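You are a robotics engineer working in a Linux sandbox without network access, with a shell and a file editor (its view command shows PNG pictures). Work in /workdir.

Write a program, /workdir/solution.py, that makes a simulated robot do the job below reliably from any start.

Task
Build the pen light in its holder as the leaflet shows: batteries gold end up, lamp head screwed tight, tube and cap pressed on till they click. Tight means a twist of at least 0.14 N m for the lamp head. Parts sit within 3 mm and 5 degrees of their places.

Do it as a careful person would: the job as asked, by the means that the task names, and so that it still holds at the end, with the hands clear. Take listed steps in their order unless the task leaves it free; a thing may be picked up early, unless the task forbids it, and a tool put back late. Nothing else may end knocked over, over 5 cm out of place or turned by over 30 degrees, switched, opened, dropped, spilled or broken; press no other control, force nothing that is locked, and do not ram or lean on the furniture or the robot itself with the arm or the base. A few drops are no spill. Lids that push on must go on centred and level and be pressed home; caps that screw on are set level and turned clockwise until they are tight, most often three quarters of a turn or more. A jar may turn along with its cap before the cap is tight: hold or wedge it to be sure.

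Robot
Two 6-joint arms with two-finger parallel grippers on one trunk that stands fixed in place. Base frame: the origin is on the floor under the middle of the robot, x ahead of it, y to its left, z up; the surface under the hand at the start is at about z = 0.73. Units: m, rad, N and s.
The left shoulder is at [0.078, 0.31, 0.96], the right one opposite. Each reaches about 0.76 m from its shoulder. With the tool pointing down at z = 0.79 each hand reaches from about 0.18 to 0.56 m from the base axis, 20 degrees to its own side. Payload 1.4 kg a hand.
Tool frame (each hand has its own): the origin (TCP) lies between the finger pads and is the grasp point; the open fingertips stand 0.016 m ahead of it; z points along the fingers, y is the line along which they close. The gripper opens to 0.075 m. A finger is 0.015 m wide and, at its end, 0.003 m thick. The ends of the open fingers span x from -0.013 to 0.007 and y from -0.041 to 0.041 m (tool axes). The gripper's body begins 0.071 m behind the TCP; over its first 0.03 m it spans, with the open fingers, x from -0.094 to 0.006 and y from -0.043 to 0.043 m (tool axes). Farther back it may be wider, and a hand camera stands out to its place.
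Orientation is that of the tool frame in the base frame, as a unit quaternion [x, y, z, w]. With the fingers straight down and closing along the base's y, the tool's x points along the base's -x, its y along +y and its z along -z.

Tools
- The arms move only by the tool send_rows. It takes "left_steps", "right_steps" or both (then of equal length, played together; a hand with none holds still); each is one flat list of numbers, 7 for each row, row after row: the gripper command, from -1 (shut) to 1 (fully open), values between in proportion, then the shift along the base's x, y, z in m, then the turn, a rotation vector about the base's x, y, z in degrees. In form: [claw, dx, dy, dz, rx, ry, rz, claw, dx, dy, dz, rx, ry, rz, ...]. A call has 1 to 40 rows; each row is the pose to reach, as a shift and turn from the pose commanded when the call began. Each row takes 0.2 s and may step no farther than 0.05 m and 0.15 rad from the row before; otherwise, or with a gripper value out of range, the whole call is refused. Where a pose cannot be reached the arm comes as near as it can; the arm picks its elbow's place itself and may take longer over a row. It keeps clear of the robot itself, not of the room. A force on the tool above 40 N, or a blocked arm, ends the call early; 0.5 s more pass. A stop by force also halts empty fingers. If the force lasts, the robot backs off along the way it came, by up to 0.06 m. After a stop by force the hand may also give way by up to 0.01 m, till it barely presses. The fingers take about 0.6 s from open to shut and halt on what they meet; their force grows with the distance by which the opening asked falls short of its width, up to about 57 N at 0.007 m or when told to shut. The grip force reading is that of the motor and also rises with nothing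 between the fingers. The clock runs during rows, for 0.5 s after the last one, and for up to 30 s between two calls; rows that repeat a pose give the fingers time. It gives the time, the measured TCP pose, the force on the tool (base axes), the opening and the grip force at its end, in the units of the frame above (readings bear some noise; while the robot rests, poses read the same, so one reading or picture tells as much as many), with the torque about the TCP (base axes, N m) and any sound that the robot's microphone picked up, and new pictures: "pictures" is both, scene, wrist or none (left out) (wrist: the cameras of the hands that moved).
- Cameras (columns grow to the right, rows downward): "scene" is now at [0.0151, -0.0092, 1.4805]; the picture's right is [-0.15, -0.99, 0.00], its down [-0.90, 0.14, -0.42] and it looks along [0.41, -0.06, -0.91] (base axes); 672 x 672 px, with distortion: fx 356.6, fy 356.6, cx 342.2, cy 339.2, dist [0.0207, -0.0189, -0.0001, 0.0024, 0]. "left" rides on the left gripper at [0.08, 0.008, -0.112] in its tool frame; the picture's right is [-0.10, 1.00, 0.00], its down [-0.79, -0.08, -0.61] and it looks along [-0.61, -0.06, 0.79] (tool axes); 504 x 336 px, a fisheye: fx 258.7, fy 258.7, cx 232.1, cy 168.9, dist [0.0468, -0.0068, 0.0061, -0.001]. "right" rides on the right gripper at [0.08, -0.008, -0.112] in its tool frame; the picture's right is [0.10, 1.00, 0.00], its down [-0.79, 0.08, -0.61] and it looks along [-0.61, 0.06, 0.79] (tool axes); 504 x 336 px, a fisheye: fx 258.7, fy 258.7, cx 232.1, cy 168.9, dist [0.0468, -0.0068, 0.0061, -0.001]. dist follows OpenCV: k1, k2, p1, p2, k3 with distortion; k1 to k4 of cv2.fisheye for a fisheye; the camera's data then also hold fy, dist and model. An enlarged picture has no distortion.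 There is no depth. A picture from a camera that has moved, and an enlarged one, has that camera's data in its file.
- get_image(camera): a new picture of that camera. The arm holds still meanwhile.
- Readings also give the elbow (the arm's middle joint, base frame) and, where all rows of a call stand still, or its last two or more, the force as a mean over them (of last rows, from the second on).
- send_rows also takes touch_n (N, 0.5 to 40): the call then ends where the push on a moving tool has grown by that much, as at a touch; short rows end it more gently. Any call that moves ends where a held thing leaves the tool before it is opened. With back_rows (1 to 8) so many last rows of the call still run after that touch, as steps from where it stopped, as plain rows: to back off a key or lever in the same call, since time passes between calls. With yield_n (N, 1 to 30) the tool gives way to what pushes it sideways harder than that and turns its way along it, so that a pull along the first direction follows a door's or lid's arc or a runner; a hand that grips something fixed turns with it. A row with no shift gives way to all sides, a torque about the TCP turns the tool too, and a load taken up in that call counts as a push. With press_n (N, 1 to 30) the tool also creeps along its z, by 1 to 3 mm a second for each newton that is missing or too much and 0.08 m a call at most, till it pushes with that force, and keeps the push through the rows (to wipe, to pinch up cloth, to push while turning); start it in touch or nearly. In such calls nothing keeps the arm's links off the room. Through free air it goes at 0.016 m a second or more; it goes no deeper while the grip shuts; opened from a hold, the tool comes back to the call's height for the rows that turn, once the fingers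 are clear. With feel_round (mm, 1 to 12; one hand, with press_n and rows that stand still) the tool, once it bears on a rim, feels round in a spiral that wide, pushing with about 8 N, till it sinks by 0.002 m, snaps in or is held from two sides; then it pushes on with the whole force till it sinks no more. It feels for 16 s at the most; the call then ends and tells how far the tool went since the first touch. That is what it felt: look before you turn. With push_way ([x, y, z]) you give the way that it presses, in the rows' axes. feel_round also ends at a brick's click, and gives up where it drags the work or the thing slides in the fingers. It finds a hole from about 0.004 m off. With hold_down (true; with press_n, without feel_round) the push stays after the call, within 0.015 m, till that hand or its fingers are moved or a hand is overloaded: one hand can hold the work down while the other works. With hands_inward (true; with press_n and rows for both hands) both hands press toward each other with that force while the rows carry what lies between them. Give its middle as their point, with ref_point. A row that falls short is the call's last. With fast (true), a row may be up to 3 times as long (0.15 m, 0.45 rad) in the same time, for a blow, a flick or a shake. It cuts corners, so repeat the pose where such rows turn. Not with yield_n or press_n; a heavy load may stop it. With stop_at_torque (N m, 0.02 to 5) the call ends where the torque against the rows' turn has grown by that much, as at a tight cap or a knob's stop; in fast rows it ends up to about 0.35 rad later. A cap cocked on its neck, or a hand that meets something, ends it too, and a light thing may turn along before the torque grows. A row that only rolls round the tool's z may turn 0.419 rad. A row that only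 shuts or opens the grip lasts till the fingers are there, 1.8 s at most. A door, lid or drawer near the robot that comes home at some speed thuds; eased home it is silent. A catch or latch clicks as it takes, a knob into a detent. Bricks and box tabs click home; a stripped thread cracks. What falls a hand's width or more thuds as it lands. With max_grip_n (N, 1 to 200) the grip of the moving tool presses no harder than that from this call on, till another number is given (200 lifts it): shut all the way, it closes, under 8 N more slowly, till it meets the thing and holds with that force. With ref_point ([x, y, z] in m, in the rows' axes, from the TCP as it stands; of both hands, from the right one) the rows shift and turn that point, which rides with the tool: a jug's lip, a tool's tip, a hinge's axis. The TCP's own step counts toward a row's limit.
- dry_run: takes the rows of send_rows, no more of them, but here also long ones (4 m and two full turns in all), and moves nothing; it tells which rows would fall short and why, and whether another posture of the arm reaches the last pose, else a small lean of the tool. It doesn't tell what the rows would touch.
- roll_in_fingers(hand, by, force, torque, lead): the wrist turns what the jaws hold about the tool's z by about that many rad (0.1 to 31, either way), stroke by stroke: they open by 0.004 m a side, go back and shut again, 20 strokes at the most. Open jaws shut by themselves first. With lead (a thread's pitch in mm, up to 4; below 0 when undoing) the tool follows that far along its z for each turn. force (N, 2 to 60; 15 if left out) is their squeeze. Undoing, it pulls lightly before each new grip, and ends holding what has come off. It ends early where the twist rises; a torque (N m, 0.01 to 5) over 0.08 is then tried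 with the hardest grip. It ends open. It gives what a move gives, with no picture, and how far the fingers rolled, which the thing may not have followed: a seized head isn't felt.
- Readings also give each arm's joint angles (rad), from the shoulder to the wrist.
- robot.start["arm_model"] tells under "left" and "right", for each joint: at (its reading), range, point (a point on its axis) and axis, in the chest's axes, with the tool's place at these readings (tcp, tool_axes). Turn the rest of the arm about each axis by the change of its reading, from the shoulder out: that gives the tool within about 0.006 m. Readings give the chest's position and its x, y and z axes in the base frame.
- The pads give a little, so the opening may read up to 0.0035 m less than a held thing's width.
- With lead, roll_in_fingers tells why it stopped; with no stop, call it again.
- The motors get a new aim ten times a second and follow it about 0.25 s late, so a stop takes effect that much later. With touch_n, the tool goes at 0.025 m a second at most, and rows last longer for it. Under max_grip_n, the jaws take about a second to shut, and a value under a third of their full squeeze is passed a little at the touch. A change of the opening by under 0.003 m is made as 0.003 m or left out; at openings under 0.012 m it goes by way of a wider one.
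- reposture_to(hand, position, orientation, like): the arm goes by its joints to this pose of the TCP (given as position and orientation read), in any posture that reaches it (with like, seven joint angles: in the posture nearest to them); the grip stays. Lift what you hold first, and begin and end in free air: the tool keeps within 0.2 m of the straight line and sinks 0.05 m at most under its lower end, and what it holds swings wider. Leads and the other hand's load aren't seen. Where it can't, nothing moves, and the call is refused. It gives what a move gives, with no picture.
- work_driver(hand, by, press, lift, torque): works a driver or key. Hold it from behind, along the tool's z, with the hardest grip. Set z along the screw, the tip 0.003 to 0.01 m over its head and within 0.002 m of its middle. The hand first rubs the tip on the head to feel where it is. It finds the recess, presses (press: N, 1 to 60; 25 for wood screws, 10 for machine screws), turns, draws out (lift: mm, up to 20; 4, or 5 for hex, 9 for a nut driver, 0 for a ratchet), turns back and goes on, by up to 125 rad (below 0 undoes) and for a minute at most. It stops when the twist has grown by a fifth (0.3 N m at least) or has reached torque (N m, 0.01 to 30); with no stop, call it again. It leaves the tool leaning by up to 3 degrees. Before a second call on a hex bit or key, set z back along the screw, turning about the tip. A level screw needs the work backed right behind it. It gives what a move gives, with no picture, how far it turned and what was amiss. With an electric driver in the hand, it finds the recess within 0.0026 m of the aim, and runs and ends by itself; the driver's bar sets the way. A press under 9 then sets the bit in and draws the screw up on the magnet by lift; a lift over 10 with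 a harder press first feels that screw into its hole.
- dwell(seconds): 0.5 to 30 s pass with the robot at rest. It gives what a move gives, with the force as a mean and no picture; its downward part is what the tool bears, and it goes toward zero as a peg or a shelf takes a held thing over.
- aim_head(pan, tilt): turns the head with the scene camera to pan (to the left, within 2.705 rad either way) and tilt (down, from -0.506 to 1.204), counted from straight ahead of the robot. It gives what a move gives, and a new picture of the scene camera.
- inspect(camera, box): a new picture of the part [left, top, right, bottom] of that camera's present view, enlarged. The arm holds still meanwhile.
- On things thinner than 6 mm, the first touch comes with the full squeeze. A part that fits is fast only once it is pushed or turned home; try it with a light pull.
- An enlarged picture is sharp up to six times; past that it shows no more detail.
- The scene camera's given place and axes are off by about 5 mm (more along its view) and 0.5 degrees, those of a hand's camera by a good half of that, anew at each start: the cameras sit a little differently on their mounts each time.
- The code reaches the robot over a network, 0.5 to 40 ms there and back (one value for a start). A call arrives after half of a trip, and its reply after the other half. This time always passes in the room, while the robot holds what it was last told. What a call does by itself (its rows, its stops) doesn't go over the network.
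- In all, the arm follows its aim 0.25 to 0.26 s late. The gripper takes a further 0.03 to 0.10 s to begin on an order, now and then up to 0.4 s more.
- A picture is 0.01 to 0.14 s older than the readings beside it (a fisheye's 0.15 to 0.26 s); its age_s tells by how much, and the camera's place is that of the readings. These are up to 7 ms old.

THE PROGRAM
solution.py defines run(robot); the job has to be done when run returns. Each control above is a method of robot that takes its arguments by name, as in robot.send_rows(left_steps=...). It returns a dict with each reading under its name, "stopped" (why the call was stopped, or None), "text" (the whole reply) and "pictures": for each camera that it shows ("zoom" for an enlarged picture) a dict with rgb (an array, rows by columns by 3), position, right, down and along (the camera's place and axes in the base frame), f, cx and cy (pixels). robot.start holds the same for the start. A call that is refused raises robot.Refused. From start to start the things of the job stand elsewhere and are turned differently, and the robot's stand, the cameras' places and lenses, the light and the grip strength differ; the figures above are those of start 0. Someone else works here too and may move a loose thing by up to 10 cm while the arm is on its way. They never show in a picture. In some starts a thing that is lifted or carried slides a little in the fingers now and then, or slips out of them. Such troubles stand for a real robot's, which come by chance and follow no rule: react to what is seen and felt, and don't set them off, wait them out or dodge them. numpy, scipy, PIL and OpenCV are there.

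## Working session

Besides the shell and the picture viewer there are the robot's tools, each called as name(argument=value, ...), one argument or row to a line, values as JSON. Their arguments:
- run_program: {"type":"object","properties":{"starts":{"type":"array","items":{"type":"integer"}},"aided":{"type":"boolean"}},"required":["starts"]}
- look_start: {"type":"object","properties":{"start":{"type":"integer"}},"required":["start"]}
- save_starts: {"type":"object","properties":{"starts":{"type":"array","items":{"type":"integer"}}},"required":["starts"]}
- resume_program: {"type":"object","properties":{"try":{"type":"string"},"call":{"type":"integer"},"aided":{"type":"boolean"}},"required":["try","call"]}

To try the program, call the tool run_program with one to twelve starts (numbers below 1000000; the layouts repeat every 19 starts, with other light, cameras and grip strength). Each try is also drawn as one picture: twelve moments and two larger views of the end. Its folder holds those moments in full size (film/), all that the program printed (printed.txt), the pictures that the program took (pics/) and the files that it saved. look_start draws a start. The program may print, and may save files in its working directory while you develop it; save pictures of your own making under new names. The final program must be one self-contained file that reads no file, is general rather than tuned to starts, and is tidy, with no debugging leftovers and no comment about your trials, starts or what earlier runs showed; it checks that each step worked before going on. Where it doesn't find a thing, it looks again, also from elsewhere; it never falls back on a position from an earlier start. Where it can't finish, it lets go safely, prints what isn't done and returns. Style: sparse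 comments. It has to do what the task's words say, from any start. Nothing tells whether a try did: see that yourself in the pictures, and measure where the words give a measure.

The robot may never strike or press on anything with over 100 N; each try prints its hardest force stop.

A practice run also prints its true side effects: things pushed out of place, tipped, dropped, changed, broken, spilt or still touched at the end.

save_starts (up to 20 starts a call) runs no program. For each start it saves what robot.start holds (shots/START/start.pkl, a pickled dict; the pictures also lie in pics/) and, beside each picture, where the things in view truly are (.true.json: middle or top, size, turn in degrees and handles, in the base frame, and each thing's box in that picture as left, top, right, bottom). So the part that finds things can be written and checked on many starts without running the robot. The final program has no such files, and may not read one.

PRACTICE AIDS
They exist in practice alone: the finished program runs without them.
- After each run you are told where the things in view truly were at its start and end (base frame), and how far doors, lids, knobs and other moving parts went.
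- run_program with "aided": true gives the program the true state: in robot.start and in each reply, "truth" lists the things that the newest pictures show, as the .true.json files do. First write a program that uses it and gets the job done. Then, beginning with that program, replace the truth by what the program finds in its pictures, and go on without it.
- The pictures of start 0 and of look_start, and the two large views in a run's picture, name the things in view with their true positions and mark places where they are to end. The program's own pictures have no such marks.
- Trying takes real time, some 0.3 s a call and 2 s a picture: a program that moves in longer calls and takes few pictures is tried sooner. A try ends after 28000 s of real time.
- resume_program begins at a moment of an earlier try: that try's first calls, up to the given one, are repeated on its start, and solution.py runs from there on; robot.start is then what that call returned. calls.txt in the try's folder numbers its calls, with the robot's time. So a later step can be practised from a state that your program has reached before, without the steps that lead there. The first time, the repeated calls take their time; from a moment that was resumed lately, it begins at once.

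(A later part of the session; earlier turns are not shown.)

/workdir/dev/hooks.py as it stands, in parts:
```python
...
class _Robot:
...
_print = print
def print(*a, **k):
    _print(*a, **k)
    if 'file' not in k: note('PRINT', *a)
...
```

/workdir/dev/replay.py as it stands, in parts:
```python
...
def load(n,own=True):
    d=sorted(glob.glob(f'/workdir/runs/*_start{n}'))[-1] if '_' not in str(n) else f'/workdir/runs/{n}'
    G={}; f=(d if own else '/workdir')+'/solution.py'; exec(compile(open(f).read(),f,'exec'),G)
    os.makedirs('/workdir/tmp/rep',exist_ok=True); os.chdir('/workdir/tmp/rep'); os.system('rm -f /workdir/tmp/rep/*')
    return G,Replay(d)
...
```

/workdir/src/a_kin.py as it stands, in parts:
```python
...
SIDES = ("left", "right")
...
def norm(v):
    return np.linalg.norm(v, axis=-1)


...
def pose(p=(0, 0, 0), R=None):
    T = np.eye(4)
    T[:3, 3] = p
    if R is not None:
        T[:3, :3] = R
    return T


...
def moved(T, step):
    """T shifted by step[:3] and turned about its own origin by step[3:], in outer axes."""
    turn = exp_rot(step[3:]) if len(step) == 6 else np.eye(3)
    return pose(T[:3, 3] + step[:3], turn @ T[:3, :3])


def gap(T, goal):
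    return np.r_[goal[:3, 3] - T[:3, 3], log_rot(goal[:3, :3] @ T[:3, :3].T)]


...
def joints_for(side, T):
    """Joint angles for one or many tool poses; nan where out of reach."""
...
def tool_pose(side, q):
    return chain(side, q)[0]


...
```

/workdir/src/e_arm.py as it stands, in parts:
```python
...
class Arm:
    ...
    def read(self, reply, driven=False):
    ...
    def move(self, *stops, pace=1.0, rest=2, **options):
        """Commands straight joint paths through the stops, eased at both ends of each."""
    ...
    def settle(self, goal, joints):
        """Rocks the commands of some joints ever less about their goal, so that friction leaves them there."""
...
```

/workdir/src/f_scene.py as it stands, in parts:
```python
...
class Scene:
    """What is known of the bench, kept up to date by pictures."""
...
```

```bash
cd /workdir && cat src/h_job.py dev/hooks.py dev/mock.py dev/mock_extra.py dev/build.py dev/ed.py dev/s dev/plan_test.py
```

```text
# ---------------------------------------------------------------- handling parts

class Handler:
    """Takes parts, sets them in and puts them down."""

    def __init__(self, scene):
        self.scene, self.planner = scene, Planner(scene)

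    def lookout(self, arm, ahead=0.29, aside=0.385, tilt=45):
        """Joints at which the hand's camera faces the holder; by default, from out of the way."""
        holder = self.scene.loose(HOLDER)
        place = np.array([ahead, np.sign(SHOULDER[arm.side][1]) * aside, 0.99])
        way = (holder.middle if holder else BENCH_MIDDLE) - place
        return joints_for(arm.side, pose(place, tool_axes(np.degrees(np.arctan2(way[1], way[0])), tilt))) - arm.offset

    def travel(self, arm, goal):
        stops = self.planner.route(arm, goal)
        arm.sweep(*(q for q, before in zip(stops, [arm.q] + stops) if (q != before).any()))

    def prepare(self):
        """Clears the view, and calibrates each hand's camera on its fingers and each arm on the bench."""
        scene = self.scene
        for arm in scene.arms:
            scene.confirm(arm.camera.view(apply(arm.hand.T, [0, 0, -0.015]), 0.07), arm.fingers, need=0.3)
            arm.move(self.lookout(arm))
        holder = self.locate(HOLDER)
        for arm in scene.arms:
            scene.confirm(arm.camera.view(holder.middle, 0.2), list(scene.things))
        return holder

    def locate(self, kind):
        """A loose thing of that kind, looked for from other places too if need be."""
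        scene = self.scene
        scene.take_stock()
        for arm, aside in [(arm, aside) for aside in (0.24, 0.42) for arm in scene.arms]:
            if not scene.loose(kind):
                self.travel(arm, self.lookout(arm, 0.42, aside, 10))
                scene.search(Survey(arm.camera.view(apply(arm.camera.world, UP), 1)))
                self.travel(arm, self.lookout(arm))
        if not scene.loose(kind):
            raise Setback(f"no {kind.name} is to be seen")
        return scene.loose(kind)

    def reach(self, part, plan):
        """Brings the open fingers round the part. Gives the pose that the hand was aimed at."""
        scene, arm = self.scene, plan.arm
        grasp = inv(part.world) @ plan.start @ plan.grasp
        arm.set_jaws(wide_enough(part.kind))
        self.travel(arm, arm.joints(raised(part.world @ grasp, HOVER)))
        landmarks = scene.family(part.parent) if part.kind is BATTERY and part.parent else part.lineage()[:2]
        if not scene.see(arm.camera, landmarks):
            raise Setback(f"the {part.kind.name} is not where it was")
        arm.glide(raised(part.world @ grasp, 0.025))
        arm.glide(arm.over(part.world @ grasp, 0.007))
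        if not scene.see(arm.camera, [part]):
            raise Setback(f"the {part.kind.name} is not between the fingers")
        goal = part.world @ grasp
        arm.trim(goal, PAD, 0.0012)
        arm.lower(apply(arm.hand.T, PAD)[2] - apply(goal, PAD)[2])
        note("grasp error", gap(arm.hand.T, goal))  #DBG
        return goal

    def take(self, part, plan):
        scene, arm = self.scene, plan.arm
        goal = self.reach(part, plan)
        arm.set_jaws(0, part.kind.squeeze)
        note("width", arm.width)  #DBG
        if not part.kind.radius < arm.width < 2 * part.kind.radius + 0.003:
            raise Setback(f"the fingers missed the {part.kind.name}")
        in_hand = inv(plan.grasp)
        part.T = moved(in_hand, gap(in_hand, inv(arm.hand.T) @ goal @ in_hand) * [1, 0, 1, 0, 1, 0])
        part.parent, arm.held, arm.snapped = arm.hand, part, False
        scene.belief.reset(part, IN_HAND)
        arm.glide(raised(arm.hand.T, HOVER))
        self.check_hold(arm)
        note("in hand", gap(in_hand, part.T))  #DBG

    def check_hold(self, arm):
        scene, part = self.scene, arm.held
        view = scene.close_up(arm.camera, [part], 0.02)
        for doubt in (0.25, 25):
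            scene.belief.loosen(part, doubt * IN_HAND)
            if scene.confirm(view, [part]):
                return
        raise Setback(f"the {part.kind.name} has shifted in the fingers")

    def put_down(self, arm, T):
        part = arm.held
        self.travel(arm, arm.joints(raised(T @ inv(part.T), HOVER)))
        with suppress(Setback):
            self.check_hold(arm)
        goal = T @ inv(part.T)
        arm.glide(arm.over(goal, 0.009))
        arm.trim(goal, PAD, 0.005)
        arm.lower(arm.hand.T[2, 3] - goal[2, 3] + 0.002, force=1.5)
        arm.held = None
        part.attach(None)

    def withdraw(self):
        """Puts down what is still held, lets go, and takes the hands out of the way."""
        for arm in self.scene.arms:
            if arm.held:
                self.lift(arm)
            if arm.held:
                self.put_down(arm, self.planner.berth_for_held(arm))
            if arm.opening == 0:
                arm.relax()
                arm.set_jaws(arm.width + 0.021)
            if norm(arm.q - self.lookout(arm)) > 0.3:
                self.lift(arm)
                self.travel(arm, self.lookout(arm))

    def lift(self, arm):
        with suppress(Setback):
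            arm.glide(raised(arm.hand.T, HOVER))

    def fetch(self, part, seat):
        """Takes the part in a hold that suits the seat, if need be by way of the table. Gives the plan."""
        scene, hover = self.scene, seat.depth + 0.025
        for count in range(4):
            goals = raised(seat.base.world @ seat.mouth, -seat.depth) @ SPINS
            plan = self.planner.carry(part, part.world, goals, hover)
            bother = 3 * (count + 1)
            detour = self.planner.detour(part, goals, hover) if plan.cost > bother + 1 else Plan()
            note("PLAN", part.kind.name, *[f"{p.arm.side} {p.cost:.1f} {np.degrees(np.arctan2(p.grasp[0, 2], -p.grasp[2, 2])):.0f} {mrad(p.goal[:3, 3])}" if p.arm else "-" for p in (plan, detour)])  #DBG
            if detour.cost + bother >= plan.cost:
                break
            self.take(part, detour)
            self.put_down(detour.arm, detour.goal)
            self.withdraw()
            scene.forget(part)
            part, plan = self.locate(part.kind), Plan()
        if not plan.arm:
            raise Setback(f"the {part.kind.name} can't be reached")
        self.take(part, plan)
        return plan

    def watch(self, arm, base, mouth):
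        """Looks at the held part and its base from both hands. Gives the part's pose at the mouth."""
        scene, part = self.scene, arm.held
        cameras = sorted((each.camera for each in scene.arms), key=lambda camera: camera is not arm.camera)
        views = [camera.view(apply(base.world, mouth[:3, 3]), 0.055 + part.kind.height / 2) for camera in cameras]
        for _ in range(2):
            if sum(scene.confirm(view, [part], base.lineage()[:2]) for view in views):
                return inv(base.world @ mouth) @ part.world
            self.check_hold(arm)
        raise Setback(f"the {base.kind.name} is not seen under the {part.kind.name}")

    def set_in(self, part, seat):
        """Fetches the part and sets it into its seat. Gives the arm, its fingers still shut, and the part."""
        scene, base = self.scene, seat.base
        plan = self.fetch(part, seat)
        arm, part = plan.arm, plan.arm.held
        centred = pose(seat.mouth[:3, 3], base.world[:3, :3].T @ plan.goal[:3, :3])
        for shift in [np.zeros(3), np.zeros(3), *ring(0.0007, 0, count=3)]:
            mouth = moved(centred, shift)
            self.travel(arm, arm.joints(arm.over(base.world @ mouth @ inv(part.T), 0.025)))
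            scene.belief.loosen(part, IN_HAND / 4)
            for within in np.linspace(0.0004, 0.0008, 7):
                self.watch(arm, base, mouth)
                if arm.trim(base.world @ mouth @ inv(part.T), part.T[:3, 3], within):
                    break
            arm.lower((part.world - base.world @ mouth)[2, 3] + 0.005, force=2)
            depth = self.depth_in(arm, base, mouth)
            if ENTERED < depth < seat.depth - 0.009:
                arm.glide(base.world @ raised(mouth, -seat.depth) @ inv(part.T))
                depth = self.depth_in(arm, base, mouth)
            if depth > max(ENTERED, seat.depth - 0.009):
                arm.held = None
                part.attach(base)
                return arm, part
            arm.glide(raised(arm.hand.T, max(depth, 0) + 0.015))
        raise Setback(f"the {part.kind.name} doesn't go in")

    def depth_in(self, arm, base, mouth):
        """How deep the held part is seen to be in the mouth; 0 if it is beside it."""
        belief = self.scene.belief
        belief.loosen(arm.hand, SLACK)
        belief.loosen(arm.held, IN_HAND / 4)
        belief.loosen(base.lineage()[-2], IN_HOLDER)
        T = self.watch(arm, base, mouth)
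        crossing = T[:3, 3] - T[:3, 2] * T[2, 3] / T[2, 2]
        note("depth", -T[2, 3], crossing, T[:2, 2] / 1000 * 57.3)  #DBG
        return -T[2, 3] * (norm(crossing) < 0.004)


# ---------------------------------------------------------------- the job

# mouth: the part's pose in its base as it starts in; depth: how far in the hand sets it; home: how far in it ends.
Seat = namedtuple("Seat", "base mouth depth home")
ENTERED = 0.003
STROKE, THREAD_PITCH = 78, 0.002
RUNNING_TORQUE, TIGHT_TORQUE = 0.15, 0.24


def twist(arm, centre, degrees, step, squeeze, limit):
    """Turns clockwise, bearing down lightly. True if the torque has grown by the limit."""
    arm.set_jaws(0, squeeze)
    try:
        arm.turn(centre, -degrees, step, force=3, stop_at_torque=limit)
        return arm.reply[arm.side + "_ft_torque"][2] > limit + 0.03
    except Resistance:
        return True
    finally:
        note("twist", squeeze, arm.reply[arm.side + "_ft_torque"][2] + 1e-3 and f"{arm.reply[arm.side + '_ft_torque'][2]:.2f}", arm.width, apply(arm.hand.T, PAD) - centre)  #DBG
        arm.relax()


def screw(handler, seat, part, arm):
    if arm:
        handler.withdraw()
    axis = seat.base.world @ seat.mouth
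    home = raised(axis, -seat.home)
    part.T = raised(seat.mouth, min(part.T[2, 3], -seat.depth))
    handler.scene.belief.reset(part, spread([0.5, 0.5, 2], [1, 1, 0]))
    plan = handler.planner.carry(part, home, home @ SPINS, sweep=STROKE)
    if not plan.arm:
        raise Setback(f"there is no room to turn the {part.kind.name}")
    arm, centre = plan.arm, axis[:3, 3]
    start = handler.reach(part, plan._replace(start=part.world @ inv(home) @ plan.goal))
    snug = False
    for _ in range(22):
        if snug and twist(arm, centre, 15, 0.5, 45, TIGHT_TORQUE):
            return
        snug = not snug and twist(arm, centre, STROKE, 2.5, 20, RUNNING_TORQUE)
        sink = np.clip(part.T[2, 3] + seat.home, 0, THREAD_PITCH * STROKE / 360)
        part.T, start = raised(part.T, -sink), raised(start, -sink)
        arm.set_jaws(wide_enough(part.kind))
        arm.turn(centre, np.degrees(gap(arm.hand.T, start)[5]) + 3, 4)
        arm.glide(start)
    raise Setback(f"the {part.kind.name} doesn't come tight")


def press(handler, seat, part, arm):
    if not arm:
        plan = handler.planner.carry(part, part.world, part.world @ SPINS)
        if not plan.arm:
            raise Setback(f"there is no room to press the {part.kind.name}")
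        handler.reach(part, plan._replace(start=plan.goal))
        arm, plan.arm.snapped = plan.arm, False
    arm.set_jaws(0, 40)
    end = part.world[:3, 3]
    way = max(part.T[2, 3] - seat.mouth[2, 3] + seat.home, 0)
    start = arm.q + arm.sag
    start[1] += arm.friction[1] - way / arm.rates(end)[2, 1]
    lean = 1.12 * arm.lean(arm.q, apply(inv(arm.hand.T), end), 1)  # the links give a little too
    try:
        for force in range(3, 37, 3):
            arm.move(start + force * lean, pace=0.5)
            note("pressed", force, apply(arm.hand.T, PAD) - end, arm.reply[arm.side + "_ft_force"])  #DBG
            if arm.snapped:
                return
        raise Setback(f"the {part.kind.name} doesn't click")
    finally:
        arm.move(start, pace=0.5)


def install(handler, kind, seat, fasten=None):
    """Sets a part in and fastens it. After a setback it goes on from what is seen."""
    scene, home = handler.scene, raised(seat.mouth, -seat.home)
    built, part, fast = scene.family(seat.base.lineage()[-1]), None, not fasten
    for _ in range(7):
        try:
            arm = None
            if not part or part.T[2, 3] > seat.mouth[2, 3] - ENTERED:
                arm, part = handler.set_in(part or handler.locate(kind), seat)
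            if fasten:
                fasten(handler, seat, part, arm)
            part.T, fast = home, True
        except Setback as setback:
            print(f"Looking again: {setback}.")
        with suppress(Setback):
            handler.withdraw()
        handler.withdraw()
        handled = [thing for thing in scene.things if thing.kind is kind and thing not in built]
        for thing in handled:
            scene.forget(thing.lineage()[-1] if thing.loose else thing)
        part = None if all(thing.loose for thing in handled) else scene.seated(kind, seat.base, home)
        if part and fast and norm(gap(home, part.T)[:3]) < 0.003 and part.T[2, 2] > np.cos(np.radians(5)):
            part.T = home
            scene.belief.reset(part, spread(0.3, [0.4, 0.4, 0]))
            return part
    raise Setback(f"the {kind.name} could not be fitted")


def run(robot):
    handler = Handler(Scene(robot))
    to_do = [BATTERY] * len(CHAMBERS) + [HEAD, TUBE, LINER, CAP]

    def step(base, mouth, depth, home, fasten=None):
        part = install(handler, to_do[0], Seat(base, mouth, depth, home), fasten)
        to_do.pop(0)
        return part

    try:
        grip = handler.scene.family(handler.prepare())[1]
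        for chamber in CHAMBERS:
            step(grip, chamber, 0.019, 0.04)
        head = step(grip, pose(), 0.006, 0.012, screw)
        tube = step(head, pose(0.0315 * UP), 0.007, 0.008, press)
        step(tube, pose(TUBE.height * UP), 0.07, 0.104)
        step(tube, pose(TUBE.height * UP), 0.011, 0.0125, press)
        print("The pen light is built.")
    except Setback as setback:
        with suppress(Setback):
            handler.withdraw()
        print(f"Stopped: {setback}. Not fitted: {', '.join(kind.name for kind in to_do)}.")

# ======== development hooks
import time as _time, traceback as _tb, pickle as _pk
from PIL import Image as _Image
_S = dict(n=0, t=0, truth={}, job=None, said=set())
def _fmt(x):
    if isinstance(x, np.ndarray):
        k = np.array([1e3] * 3 + [57.3] * 3)[:len(x)]
        return "[" + " ".join(f"{v:.1f}" for v in x * k) + "]"
    if isinstance(x, float) and abs(x) < 0.099 and x: return f"{x * 1e3:.1f}mm"
    if isinstance(x, float): return f"{x:.2f}"
    return str(x)
def note(*a): print(f"{_S['t']:.0f}s", *map(_fmt, a))
def mrad(q): return str(np.round(np.array(q) * 1e3).astype(int).tolist())
def truth(job, *names):
    r = job.scene.camera.robot
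    if 'truth' not in r.start: return ''
    r.get_image(camera='scene'); t = _S['truth']; t = t['things'] if isinstance(t, dict) else t; out = 'TRUE'
    for n in names:
        c = [x for x in t if x['name'].endswith(n)]
        if c: x = max(c, key=lambda x: x['centre'][2]); out += f" {n[-4:]} {mrad(x['centre'])} y{x['yaw']:.0f} t{x['tilt']}"
    return out
def _overlay(view, bodies, occ):
    im = np.clip(view.rgb, 0, 255).astype(np.uint8).copy()
    for b in bodies:
        o = Outline(view, b, occ)
        if not len(o): continue
        off, cl = o.offsets(1.5)
        for u, f, c in zip(o.pixels, off, cl):
            cv2.circle(im, tuple(np.round(u * 8).astype(int).tolist()), 9, (0, 255, 0) if abs(f) < 1.5 and c > .15 else (255, 0, 0), -1, cv2.LINE_AA, 3)
    return im[::-1, ::-1] if view.camera.world[2, 1] > 0 else im
_confirm = Scene.confirm
def _c(self, view, *groups, **k):
    b = groups[-1][0]; before = inv(view.camera.world) @ b.world; snap = {'n': 0}
    def shot():
        snap['im'] = _overlay(view, sum(groups, []), self.things + self.hands); snap['t'] = [self.tally(view, g) for g in groups]
        snap['d'] = view.camera.world[:3, :3] @ gap(before, inv(view.camera.world) @ b.world)[:3]
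    def match(v, *g):
        f = Scene.match(self, v, *g); shot(); snap['n'] += 1
        return f
    self.match = match
    try: ok = _confirm(self, view, *groups, **k)
    finally: del self.match
    if ok: shot()
    _S['n'] += 1; a = groups[0][0]
    _Image.fromarray(snap['im']).save(f"v{_S['n']:03}.jpg", quality=88)
    note(f"   v{_S['n']} {view.camera.name[0]} {a.kind.name[-4:] if a.kind else ''}", *[f"{a / n:.2f}/{n}" for a, n in snap['t']], snap['d'], '*' * (snap['n'] - 1), "" if ok else "REJECTED")
    return ok
Scene.confirm = _c
class _Robot:
    def __init__(s, r): s.r = r; s.start = r.start; s.Refused = r.Refused; _pk.dump(dict(r.start), open('replies.pkl', 'wb'))
    def __getattr__(s, name):
        def call(**k):
            r = getattr(s.r, name)(**k); _S['t'] = r.get('time', _S['t'])
            _pk.dump((name, k, {**r, 'pictures': {c: {**p, 'rgb': None} for c, p in r.get('pictures', {}).items()}}), open('replies.pkl', 'ab'))
            if r.get('truth'): _S['truth'] = r['truth']
            if name not in ('inspect', 'aim_head', 'get_image'):
                ex = [l for l in r['text'].split('\n') if l and not l.startswith(('left_', 'left joints', 'right_', 'right joints', 'chest', 'head', 'time'))]
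                ex = [l for l in ex if l not in _S.setdefault('said', set()) or 'heard' in l or 'stop' in l]; _S['said'].update(ex)
                if ex: note('TEXT', ' | '.join(ex)[:300])
            return r
        return call
_run = run
_print = print
def print(*a, **k):
    _print(*a, **k)
    if 'file' not in k: note('PRINT', *a)
def run(robot):
    t = _time.process_time()
    try: _run(_Robot(robot))
    except Exception: print(_tb.format_exc()[-900:])
    note('cpu', int(_time.process_time() - t))
# runs the built solution.py on a kinematic stand-in, to catch plain errors
import os,sys
exec(open('/workdir/dev/off.py').read().split("if __name__")[0])
class Mock(Off):
    class Refused(Exception): pass
    def __init__(s,n):
        Off.__init__(s,n); s.r={k:v for k,v in s.start.items() if k!='pictures'}; s.r.update(stopped=None,text=''); s.T={}
        for side in SIDES:
            j=s.r[side+'_joint angles']; m=1 if side=='right' else -1; s.T[side]=tool_pose(side,np.array([m*j[0],j[1],j[3],j[4],m*(np.pi/2-j[5]),m*j[6]]))
    def send_rows(s,**k):
        for side in SIDES:
            if side+'_steps' not in k: continue
            rows=np.reshape(k[side+'_steps'],(-1,7)); T0=P=s.T[side]; assert 0<len(rows)<=40
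            for r in rows:
                T=moved(T0,np.r_[r[1:4],np.radians(r[4:])]); g=gap(P,T); P=T; assert norm(g[:3])<=.05 and norm(g[3:])<=.15 and abs(r[0])<=1,g
            s.T[side]=T; q=joints_for(side,T); m=1 if side=='right' else -1
            s.r[side+'_joint angles']=[m*q[0],q[1],0,q[2],q[3],np.pi/2-m*q[4],m*q[5]]; s.r[side+'_width']=max((r[0]+1)/2*.075,G['_S'].get('w',0)); s.r['time']+=.5+.2*len(rows); s.r[side+'_position']=T[:3,3]
        return dict(s.r)
    def inspect(s,camera,box): return {**Off.inspect(s,camera,box),**s.r}
    def dwell(s,seconds): return dict(s.r)
os.chdir('/workdir'); m=Mock(int(sys.argv[1]) if len(sys.argv)>1 else 0); G={}
exec(compile(open('solution.py').read(),'/workdir/solution.py','exec'),G)
os.makedirs('tmp/mock',exist_ok=True); os.chdir('tmp/mock'); os.system('rm -f *')
G['FRICTION']*=0.02
c=G['Scene'].confirm; G['Scene'].confirm=lambda self,view,*g,**k: c(self,view,*g,**k) if view.camera.name=='scene' and m.r['time']<15 else True
if os.path.exists('/workdir/dev/mock_extra.py'): exec(open('/workdir/dev/mock_extra.py').read())
G['run'](m); os.system('tail -n 2 log.txt')
_r=G['Handler'].reach
def _reach(self,part,plan): G['_S']['w']=1.9*part.kind.radius; return _r(self,part,plan)
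G['Handler'].reach=_reach
_sh=G['Survey'].share; G['Survey'].share=lambda s,c,p: 1.0 if c=='gold' else _sh(s,c,p)
_sr=m.send_rows; cnt={'t':0,'n':0}
def sr(**k):
    r=_sr(**k); cnt['n']+=1
    import inspect as _i
    fs=[f.function for f in _i.stack(0)]
    if 'stop_at_torque' in k:
        cnt['t']+=1
        if cnt['t']>2: r['stopped']='torque'
    if 'press' in fs: r['text']='heard: snap'
    if 'set_in' in fs and 'travel' in fs and 'fetch' not in fs:
        cnt['s']=cnt.get('s',0)+1
        if cnt['s']==4: r['stopped']='the held thing left the tool'
        if cnt['s']==5: r['stopped']='blocked'
    return r
m.send_rows=sr
_ins=m.inspect
G['Scene'].confirm=lambda self,view,*g,**k: c(self,view,*g,**k) if view.camera.name=='scene' and len(g)==1 else True
import glob,sys,re
s=''.join(open(f).read() for f in sorted(glob.glob('/workdir/src/*.py')))
if 'final' in sys.argv: s=''.join(l for l in s.splitlines(True) if '#DBG' not in l)
else:
    s+=open('/workdir/dev/hooks.py').read()
    s=s.replace('''def note(*a): print(f"{_S['t']:.0f}s", *map(_fmt, a))''','''def note(*a): print(f"{_S['t']:.0f}s", *map(_fmt, a), file=open('log.txt', 'a'))''')
    for f in sys.argv[1:]: s+=open(f).read()
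compile(s,'s','exec'); open('/workdir/solution.py','w').write(s); print(len(s.splitlines()),'lines')
def sub(f,a,b,n=1):
    f=f if '/' in f else next(iter(__import__('glob').glob(f'/workdir/src/{f}_*.py')))
    s=open(f).read(); assert a in s,(f,a); assert n==0 or s.count(a)==n,(f,a,s.count(a)); open(f,'w').write(s.replace(a,b))
def between(f,a,b,new):
    f=f if '/' in f else next(iter(__import__('glob').glob(f'/workdir/src/{f}_*.py')))
    s=open(f).read(); i=s.index(a); j=s.index(b,i+1) if b else len(s); open(f,'w').write(s[:i]+new+s[j:])
#!/usr/bin/env python3
# s [RUN] : compact story of each start of the newest (or given) run
import glob,sys,re
ds=sorted(glob.glob('/workdir/runs/*_start*')); r=sys.argv[1] if len(sys.argv)>1 else ds[-1].split('/')[-1][:3]
for d in [d for d in ds if f'/{r}' in d]:
    o=[]; m=0; tw=0; pf=None
    for l in open(d+'/log.txt'):
        w=l.split()
        if len(w)<2: continue
        k=w[1]
        if k=='miss': m+=1; continue
        if k[0]=='v' and k[1:].isdigit():
            if 'REJ' in l: o.append('!'+k+w[2])
            continue
        if k=='PLAN': o.append('\n  '+w[0]+' '+re.sub(r' \[.*?\]| -$','',' '.join(w[2:])).replace('left','L').replace('right','R').replace('battery','bat').replace('lamp ','').replace('clear ','').replace('pink ','').replace('end ','')+':')
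        elif k=='width': o.append(f'm{m} w{w[2][:-2]}'); m=0
        elif k=='depth': o.append((f'm{m} ' if m else '')+'d'+w[2].replace('mm','')); m=0
        elif k=='twist':
            tw+=1
            if w[2]!='20': o.append(f'tw{tw}:{last}>{w[3]}'); m=0
            last=w[3]
        elif k=='pressed': pf=w[2]
        elif k=='gold': o.append('g'+'/'.join(re.findall(r'\d\.\d+',l)).replace('0.','.').replace('1.0','1').replace('.0/','0/'))
        elif k=='seated':
            if pf: o.append('F'+pf); pf=None
            if w[2]!='True' or not o[-1].startswith('g'): o.append(('ok' if w[2]=='True' else 'NOT')+' '.join(w[3:6]))
        elif k=='PRINT': o.append('<'+' '.join(w[2:]).replace('Looking again: ','')[:90]+'>')
        elif k=='TEXT' and not re.search('snap|torque|left the tool|Torques|grip is|max_grip',l): o.append('{'+' '.join(w[2:])[:70]+'}')
        elif k=='cpu': o.append(w[0])
    print(d.split('/')[-1],*o)
exec(open('/workdir/dev/off.py').read().split("if __name__")[0])
def truth_scene(k):
    S=Scene(Off(0)); S.distances=np.ones((2,2,2)); tr={}
    for n in (k,k+19,k+38):
        for f in glob.glob(f'shots/{n}/pics/*.true.json'):
            j=json.load(open(f))
            for x in (j if isinstance(j,list) else j['things']): tr.setdefault(x['name'],x)
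    for x in (LAY[str(k)] if isinstance(LAY,dict) else LAY[k]): tr.setdefault(x['name'],x)
    at=lambda nm: pose([*tr[nm]['centre'][:2],TABLE])
    H=S.add(Part(HOLDER,pose([0.045,.23,0])@at('blue liner')),spread(1,1)); G=S.add(Part(GRIP,NECK,H),spread(1,1))
    S.add(Part(LINER,at('blue liner')),spread(1,1))
    P={K.name:S.add(Part(K,at(K.name)@(spin(tr[K.name]['yaw']+90)@list(K.resting_poses(30))[1] if K is TUBE else pose())),spread(1,1)) for K in (HEAD,TUBE,LINER,CAP)}
    B=[]
    if 'battery block' in tr:
        b=S.add(Part(BLOCK,at('battery block')@spin(tr['battery block']['yaw'])),spread(1,1)); B=[S.add(Part(BATTERY,T,b),spread(1,1)) for T in SLOTS]
    for a,m in zip(S.arms,(1,-1)):
        a.hand.T=pose([.29,m*.385,.99],tool_axes(-m*52,45)); a.q=joints_for(a.side,a.hand.T)
    return S,G,B,P
sh=lambda r: f"{r.arm.side[0]} {r.cost:4.1f} t{np.degrees(np.arctan2(r.grasp[0,2],-r.grasp[2,2])):4.0f} h{apply(r.grasp,PAD)[2]*1e3:3.0f}" if r.arm else '-'*17
if __name__=='__main__':
  for k in map(int,sys.argv[1:]):
    S,G,B,P=truth_scene(k); pl=Planner(S); o=[]; t=time.time()
    for p,z,d in [(b,0,.019) for b in B[:1]]+[(P['lamp head'],0,.006),(P['clear tube'],.02,.007),(P['pink liner'],.124,.07),(P['end cap'],.124,.011)]:
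        if p.kind is HEAD: [S.forget(b) for b in B]
        goals=raised(G.world,z-d)@SPINS
        r=pl.carry(p,p.world,goals,d+.025); o.append(sh(r))
        if r.cost>4: r=pl.detour(p,goals,d+.025); o[-1]+=' => '+sh(r)+(f' up{r.goal[2,2]:.0f}' if r.arm else '')
        p.T,p.parent=raised(G.world,z-d-(.027 if p.kind in(LINER,BATTERY) else 0)),None
    print(f'{k:2}',' | '.join(o[1:]),round(time.time()-t,1))
```

```bash
cd /workdir && ls runs | tail -3; awk '{t=$1+0} t>=790 && t<=870' runs/025_start3/log.txt | cut -c1-150; cat dev/an13.py; python3 dev/an13.py 3 810 | head -12
```

```text
024_start3
025_start1
025_start3
805s    v87 s tube 0.97/330 [-4.3 -1.0 0.3]  
805s found clear tube [397.7 -163.1 747.0] 90 1
805s PLAN clear tube right 0.0 84 [589, 7, 834] -
815s    v88 r tube 0.91/327 [-2.3 6.6 -0.3]  
818s    v89 r tube 0.92/324 [-1.5 0.6 -1.0]  
818s   miss [-3.1 5.5] above 1.9mm lean 1.00
824s   miss [-3.5 5.3] above 5.1mm lean 1.20
828s   miss [-2.8 4.3] above 5.2mm lean 1.10
832s   miss [-1.7 3.8] above 4.3mm lean 0.80
838s grasp error [1.2 6.0 3.9 -2.4 -1.3 0.5]
840s width 32.3mm
842s    v90 r tube 0.79/243 [1.1 -2.1 0.6] * 
842s in hand [2.2 -0.1 -1.8 0.0 -2.7 -0.1]
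850s    v91 r tube 0.72/214 0.87/117 [3.8 2.0 3.6] * 
850s    v92 l tube 0.92/220 0.93/151 [1.4 3.9 0.5] * 
850s   miss [20.3 10.4] above 6.3mm lean 10.70
857s   miss [2.3 1.6] above 8.0mm lean 1.80
862s   miss [1.1 1.4] above 7.9mm lean 1.30
868s   miss [1.9 0.5] above 7.4mm lean 1.20
exec(open('/workdir/dev/replay.py').read())
import sys
G,R=load(sys.argv[1]); A=G['Arm']; s0=A.settle
def s(self,goal,joints):
    q=self.q.copy(); sag=self.sag.copy(); fr=self.friction.copy(); s0(self,goal,joints)
    if G['_S']['t']>float(sys.argv[2]): print(f"{G['_S']['t']:.0f}",self.side[0],''.join(map(str,joints)).ljust(5),'want',I((goal-q)[3:5]),'| got',I(self.q-q),'| sag',I(sag[1:5]),'| fr',I(fr[1:5]),'| q',np.round(q[1:5],1))
A.settle=s; go(G,R)
824 r 02345 want   -1  -10 | got   -3    2    6   -7    7  -12 | sag   -2    2    2   -2 | fr   20   20   20   18 | q [0.7 1.9 0.6 0.1]
828 r 02345 want    7  -17 | got    3    0    0    2    0    5 | sag   -2    2    4   -4 | fr   20   20   20   18 | q [0.7 1.9 0.6 0.1]
832 r 02345 want    5  -17 | got    5    0    3    0   -6    2 | sag   -2    3    6   -6 | fr   20   20   20   18 | q [0.7 1.9 0.6 0.1]
836 r 4     want   -0   24 | got   -8    0    0    0   32   -6 | sag   -2    2    8   -9 | fr   20   20   20   18 | q [0.7 1.9 0.6 0.1]
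857 r 02345 want  -52  -18 | got    6   -2    3   -5   -6  -13 | sag   -0    1    6  -12 | fr   22   19   21   18 | q [ 0.8  1.9 -1.1  0.1]
862 r 02345 want  -34  -11 | got   -4    0    0   -2   -4    6 | sag   -0    0    4  -14 | fr   22   19   21   18 | q [ 0.8  1.9 -1.2  0.1]
868 r 02345 want  -33   -4 | got    0    0    2   -1   -2    0 | sag   -0    1    1  -17 | fr   22   19   21   18 | q [ 0.8  1.9 -1.2  0.1]
873 r 02345 want  -28    2 | got   -2    0    0    2    2    2 | sag   -0    0   -1  -18 | fr   22   19   21   18 | q [ 0.8  1.9 -1.2  0.1]
Looking again: a pose is out of reach.
931 l 02345 want   -7   -2 | got   -4    0   -5    3    7    2 | sag    5  -12    7   -6 | fr   22   20   18   18 | q [ 0.7  2.  -1.1 -0. ]
935 l 34    want   -4   12 | got    0    0    0    4   16    0 | sag    5  -11    5   -8 | fr   22   20   18   18 | q [ 0.7  2.  -1.1 -0. ]
939 l 34    want   -6   -3 | got    0    0    0    0    2    0 | sag    5  -11    2  -10 | fr   22   20   18   18 | q [ 0.7  2.  -1.1  0. ]
```

```bash
cd /workdir && cat dev/replay.py && cat > dev/cmd.py <<'E'
# cmd.py RUN_DIR t0 t1: commanded and read joints of each call
import sys,pickle,glob
exec(open('/workdir/src/a_kin.py').read())
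d=sorted(glob.glob(f'/workdir/runs/*_start{sys.argv[1]}'))[-1]; f=open(d+'/replies.pkl','rb'); st=pickle.load(f)
def J(r,s):
    j=r[s+'_joint angles']; m=1 if s=='right' else -1; return np.array([m*j[0],j[1],j[3],j[4],m*(np.pi/2-j[5]),m*j[6]])
I=lambda v:' '.join(f'{x*1e3:4.0f}' for x in v)
q={s:J(st,s) for s in SIDES}; aim={s:tool_pose(s,q[s]) for s in SIDES}
while 1:
    try: n,k,r=pickle.load(f)
    except EOFError: break
    for s in SIDES:
        if s+'_steps' in k:
            rows=np.reshape(k[s+'_steps'],(-1,7)); a=moved(aim[s],np.r_[rows[-1,1:4],np.radians(rows[-1,4:])]); new=J(r,s)
            if float(sys.argv[2])<=r['time']<=float(sys.argv[3]): print(f"{r['time']:.0f}",s[0],f'{len(rows):2}','moved',I(new-q[s]),'| aim-q',I(joints_for(s,a)-new),(r['stopped'] or '')[:30])
            q[s]=new; aim[s]=tool_pose(s,new) if r['stopped'] else a
E
python3 dev/cmd.py 3 812 875
```

```text
# replay.py RUN : G = the run's program, R = a robot that repeats its replies
import os,sys
exec(open('/workdir/dev/off.py').read().split("if __name__")[0])
class Done(BaseException): pass
class Replay:
    class Refused(Exception): pass
    def __init__(s,d,stop=10**9):
        s.d=d; f=open(d+'/replies.pkl','rb'); s.start=pickle.load(f); s.L=[]; s.i=0; s.stop=stop; s.z=sorted(glob.glob(d+'/pics/*zoom.png'),key=lambda f:int(os.path.basename(f).split('_')[0])); s.k=0
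        try:
            while 1: s.L.append(pickle.load(f))
        except EOFError: pass
    def __getattr__(s,name):
        def call(**k):
            if s.i>=min(len(s.L),s.stop) or s.L[s.i][0]!=name: raise Done()
            r=s.L[s.i][2]; s.i+=1
            for c,p in r['pictures'].items():
                if c=='zoom': p['rgb']=load_pic(s.z[s.k])['rgb']; s.k+=1
                else: p['rgb']=load_pic(sorted(glob.glob(s.d+f'/pics/*{c}.png'))[1])['rgb']
            return r
        return call
def load(n,own=True):
    d=sorted(glob.glob(f'/workdir/runs/*_start{n}'))[-1] if '_' not in str(n) else f'/workdir/runs/{n}'
    G={}; f=(d if own else '/workdir')+'/solution.py'; exec(compile(open(f).read(),f,'exec'),G)
    os.makedirs('/workdir/tmp/rep',exist_ok=True); os.chdir('/workdir/tmp/rep'); os.system('rm -f /workdir/tmp/rep/*')
    return G,Replay(d)
def go(G,R):
    try: G['run'](R)
    except Done: pass
I=lambda q: ' '.join(f'{v:4.0f}' for v in np.array(q)*1e3)
815 r 32 moved  909  634  -58 -793 -658 3135 | aim-q   32    8    1   -3  -36   39 
816 r  6 moved   14   12   61  -50    2   17 | aim-q   32    6   10    1  -30   33 
818 r  5 moved    0   44   18  -81    0    2 | aim-q   31    6    8    2  -31   31 
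820 r  6 moved    0   -4  -18   18    0    0 | aim-q   33  -35  -12   20  -29   29 
824 r 18 moved   -3    2    6   -7    7  -12 | aim-q   26   -3    3    8  -19   24 
828 r 18 moved    3    0    0    2    0    5 | aim-q   26   -2    4    8  -21   21 
832 r 18 moved    5    0    3    0   -6    2 | aim-q   23   -2    1   10  -18   22 
836 r 18 moved   -8    0    0   -2   32   -6 | aim-q   17   -2    2   10  -17   15 
838 r  6 moved  -11   31    0    0    0   -8 | aim-q   20    4    2   10  -11   17 
840 r  3 moved    0    0    0    0    0    0 | aim-q   20    4    2   10  -11   17 
842 r  9 moved   -9  -64  -28  117    0   -6 | aim-q   18  -47  -12   23  -11   15 
850 r 31 moved  302   35   44 -1543  -23 -1258 | aim-q   24   26   12  -80  -33  -10 
853 r 10 moved  -14  106    7 -271   25   30 | aim-q    8   37  -27  -56   -8    7 
857 r 18 moved    6   -2    3   -5   -6  -13 | aim-q   14    2   -0  -41  -24    1 
858 r  4 moved    5    7   -1  -14   -1   -7 | aim-q   22   32  -10  -51  -44  -12 
862 r 18 moved   -4   -1    1   -2   -4    6 | aim-q   16    1    1  -28  -21   -0 
864 r  5 moved    4    1    0    0   -3   -4 | aim-q   24   32    6  -52  -39  -17 
868 r 18 moved    0   -1    2   -1   -2    0 | aim-q   13    1   -1  -30  -19    1 
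869 r  4 moved    2    1    0   -4   -4   -5 | aim-q   15   32  -20  -50  -34  -13 
873 r 18 moved   -4   -1    0    2    2    2 | aim-q   16    1   -1  -31  -18    3 
```

```bash
cd /workdir && python3 dev/cmd.py 3 0 1300 | grep ' r ' | awk '$3==18 || NF>18' | cut -c1-125 | tail -32; grep -n "TEXT" runs/025_start3/log.txt | cut -c1-260 | head -20
```

```text
824 r 18 moved   -3    2    6   -7    7  -12 | aim-q   26   -3    3    8  -19   24 
828 r 18 moved    3    0    0    2    0    5 | aim-q   26   -2    4    8  -21   21 
832 r 18 moved    5    0    3    0   -6    2 | aim-q   23   -2    1   10  -18   22 
836 r 18 moved   -8    0    0   -2   32   -6 | aim-q   17   -2    2   10  -17   15 
857 r 18 moved    6   -2    3   -5   -6  -13 | aim-q   14    2   -0  -41  -24    1 
862 r 18 moved   -4   -1    1   -2   -4    6 | aim-q   16    1    1  -28  -21   -0 
868 r 18 moved    0   -1    2   -1   -2    0 | aim-q   13    1   -1  -30  -19    1 
873 r 18 moved   -4   -1    0    2    2    2 | aim-q   16    1   -1  -31  -18    3 
1010 r 18 moved    0   -2   -2   20    0    0 | aim-q   13   -3    3  -35  -18    3 
1014 r 18 moved    0    0   -3  -16   -5    7 | aim-q   15   -3   12  -33  -20    8 
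1032 r 18 moved    1    2  -16   19  -11    9 | aim-q   12   -8   50  -51  -15    6 
1038 r 18 moved    4    0  -11    7   -2   -4 | aim-q   12   -6   39  -45  -21    6 
1042 r 18 moved    0    0  -28   21   -5    0 | aim-q   13   -6   38  -45  -20    5 
1048 r 18 moved    2    0   10   -5   -2   -2 | aim-q   12   -6   28  -40  -17    4 
1052 r 18 moved    1    2  -30   14   -2   -2 | aim-q   12   -8   42  -45  -15    7 
1056 r 18 moved    0   -2  -19   19    0    2 | aim-q   12   -6   31  -44  -13    5 
1062 r 18 moved   -2    2    4    0   -7   10 | aim-q   13   -8   31  -41  -17    4 
1066 r 18 moved   -1   -2  -14    9    0    0 | aim-q   14   -4   29  -39  -17    4 
1071 r 18 moved    1    0  -18   12   -2    0 | aim-q   13   -4   33  -45  -16    4 
1075 r 18 moved    0    4  -23   13   -2    0 | aim-q   13   -8   38  -47  -14    4 
1081 r 18 moved   -2    0   17  -20    2   -1 | aim-q   10   -6   18  -24  -16    5 
1086 r 18 moved    1    1   -2   10    0    0 | aim-q   14   -7   25  -38  -16    3 
1092 r 18 moved   -4    0   -9    3    5    2 | aim-q   12   -6   38  -45  -17    5 
1096 r 18 moved    0    0   -7    9   -3    0 | aim-q   12   -6   28  -41  -15    4 
186:677s TEXT stopped in row 32 (left hand): the torque grew by the amount asked; the commanded pose is now the measured one
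270:976s TEXT heard: snap
349:1164s TEXT heard: snap
```

```bash
cd /workdir && cat > dev/fk.py <<'E'
import sys,pickle,glob
exec(open('/workdir/src/a_kin.py').read())
d=sorted(glob.glob(f'/workdir/runs/*_start{sys.argv[1]}'))[-1]; f=open(d+'/replies.pkl','rb'); st=pickle.load(f)
def J(r,s):
    j=r[s+'_joint angles']; m=1 if s=='right' else -1; return np.array([m*j[0],j[1],j[3],j[4],m*(np.pi/2-j[5]),m*j[6]])
I=lambda v:' '.join(f'{x*1e3:5.1f}' for x in v)
print({k:v for k,v in st.items() if 'chest' in k})
last={}
def show(r):
    for s in SIDES:
        q=J(r,s)
        if s in last and norm(q-last[s])<0.8: continue
        last[s]=q
        T=pose(r[s+'_position'],Rotation.from_quat(r[s+'_orientation']).as_matrix())
        if s==sys.argv[2]: print(f"{r['time']:.0f}",s[0],I(gap(tool_pose(s,q),T)),np.round(q,1))
show(st)
while 1:
    try: n,k,r=pickle.load(f)
    except EOFError: break
    if 'right_position' in r: show(r)
E
python3 dev/fk.py 3 right | head -12; python3 dev/cmd.py 3 0 816 | grep ' r ' | cut -c1-100
```

```text
{'chest position': [0.0, -0.0001, 0.9599], 'chest axes': [[1.0, 0.0, 0.0], [0.0, 1.0, 0.0], [0.0, 0.0, 1.0]]}
0 r  -0.5  -0.2  -0.3   1.5   0.3  -0.2 [-0.3  0.1  1.7  1.3 -0.  -0.3]
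10 r  -0.1  -0.1  -0.6   1.8   1.2  -2.2 [-0.7 -0.   1.9  1.5  0.7 -1.8]
815 r  -0.8  -0.1  -0.3   0.1   1.5   1.7 [0.2 0.6 1.8 0.7 0.1 1.3]
850 r  -0.1  -0.2  -0.2  -0.1  -0.4  -0.9 [ 0.5  0.7  1.9 -0.9  0.1  0. ]
882 r   0.0   0.2  -0.1   0.8   0.9   0.3 [ 0.7  0.4  2.2  0.2 -0.  -0.3]
897 r   0.2   0.2  -0.1   1.4   1.0   0.3 [-0.7 -0.1  2.   1.3  0.7 -1.6]
1002 r  -0.1  -0.5  -0.1   0.4  -0.9  -0.3 [ 0.6  0.5  2.  -0.2 -0.   0. ]
1026 r   0.4  -0.6   0.4  -0.6  -0.6  -1.4 [ 0.5  0.7  0.8  0.7 -0.   0.1]
1114 r   0.3  -0.4   0.3  -2.1  -2.4  -1.1 [-0.7 -0.1  2.   1.3  0.7 -1.6]
10 r 19 moved -393 -140  143  170  754 -1555 | aim-q   -8  -19   15   13   24  -10 
808 r  3 moved    0    0    4    0    2    0 | aim-q   -8  -19   11   13   22  -10 
815 r 32 moved  909  634  -58 -793 -658 3135 | aim-q   32    8    1   -3  -36   39 
```

```bash
cd /workdir && cat > dev/exp9.py <<'E'

def run(robot):
    robot=_Robot(robot); S=Scene(robot); I=lambda v:' '.join(f'{x*1e3:4.0f}' for x in v)
    a=S.arms[1]
    P=[[-.3,.1,1.8,1.2,0,1.5],[-.3,.1,1.8,1.2,0,-1.5],[-.2,.3,1.9,-.7,0,0],[-.2,.7,.8,.7,0,0]]
    for rep in range(2):
        for q in P:
            q=np.array(q); a.move(q); o=[]
            for k in range(3):
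                a.sag[:]=0; a.settle(q,range(6)); o.append(a.aim-a.q)
            _print(I(np.mean(o,0)),'|',I(np.std(o,0)))
        if rep==0:
            a.move(np.array([-.3,.1,1.7,1.3,0,0]))
            q=np.array([-.4,.0,1.8,1.2,0.1,0.2]); T=tool_pose(a.side,q)
            r=robot.reposture_to(hand=a.side,position=T[:3,3].tolist(),orientation=Rotation.from_matrix(T[:3,:3]).as_quat().tolist(),like=list(a.reply['right_joint angles']))
            a.read(r,True); a.aim=q; _print('rep',I(q-a.q),r['time'],r['text'][:150].replace('\n',' | '))
E
python3 dev/build.py dev/exp9.py
```

```text
1658 lines
```

run_program(
  starts=[3],
)

```text
start 3: the program ran to its end; ended at 145 s after 35 calls; force stops 0; side effects: none; picture: runs/026_start3/film.png
truly, at the start (base frame, m): slim battery middle [0.572, 0.236, 0.757], turned -89.0 degrees; slim battery middle [0.573, 0.196, 0.757], turned -89.0 degrees; slim battery middle [0.573, 0.156, 0.757], turned -89.0 degrees; pink liner middle [0.479, -0.014, 0.78], turned -27.0 degrees; lamp head middle [0.503, 0.329, 0.748], turned 38.0 degrees; clear tube middle [0.657, 0.064, 0.747], turned -73.0 degrees; end cap middle [0.474, 0.166, 0.739], turned -147.0 degrees; blue liner middle [0.54, -0.23, 0.79], turned -90.0 degrees; small parcel middle [0.625, -0.48, 0.76], turned 7.0 degrees; peg block middle [0.585, -0.23, 0.744], turned -90.0 degrees; battery block middle [0.573, 0.196, 0.739], turned -89.0 degrees
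truly, at the end (base frame, m): slim battery middle [0.572, 0.236, 0.757], turned -89.0 degrees; slim battery middle [0.573, 0.196, 0.757], turned -89.0 degrees; slim battery middle [0.573, 0.156, 0.757], turned -89.0 degrees; pink liner middle [0.479, -0.014, 0.78], turned -27.0 degrees; lamp head middle [0.503, 0.329, 0.748], turned 38.0 degrees; clear tube middle [0.657, 0.064, 0.747], turned -73.0 degrees; end cap middle [0.474, 0.166, 0.739], turned -147.0 degrees; small parcel middle [0.625, -0.48, 0.76], turned 7.0 degrees; blue liner middle [0.54, -0.23, 0.79], turned -90.0 degrees; small parcel middle [0.835, -0.45, 0.76], turned -96.0 degrees; peg block middle [0.585, -0.23, 0.744], turned -90.0 degrees; battery block middle [0.573, 0.196, 0.739], turned -89.0 degrees; acrylic stand middle [0.97, -0.545, 0.769], turned -82.0 degrees
   4   -6   -5    3    7    1 |    0    0    0    0    0    2
  -2   -5   -4    1    9   -5 |    0    0    1    2    1    1
  -0   -7   -5   -4    3    0 |    1    0    1    0    0    0
   0   -4   -5   -1    3   -2 |    1    4    7    3    0    0
rep   -4  -16   16  -30   30   46 76.0 time: 76.0 | left_position: [0.297, 0.2622, 1.0245] | left_orientation: [0.003, 1.0, -0.002, 0.003] | left_ft_force: [0.1, 0.7, -0.6] | left_ft_torque: [0.0, 
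   1   -5   -4    1    4    0 |    1    0    1    2    1    1
   0   -4   -3    0    4   -2 |    0    1    0    1    1    1
  -0   -8   -4   -3    3    1 |    1    1    2    2    0    1
  -0   -4   -4    1    4   -1 |    1    4    6    2    1    1
```

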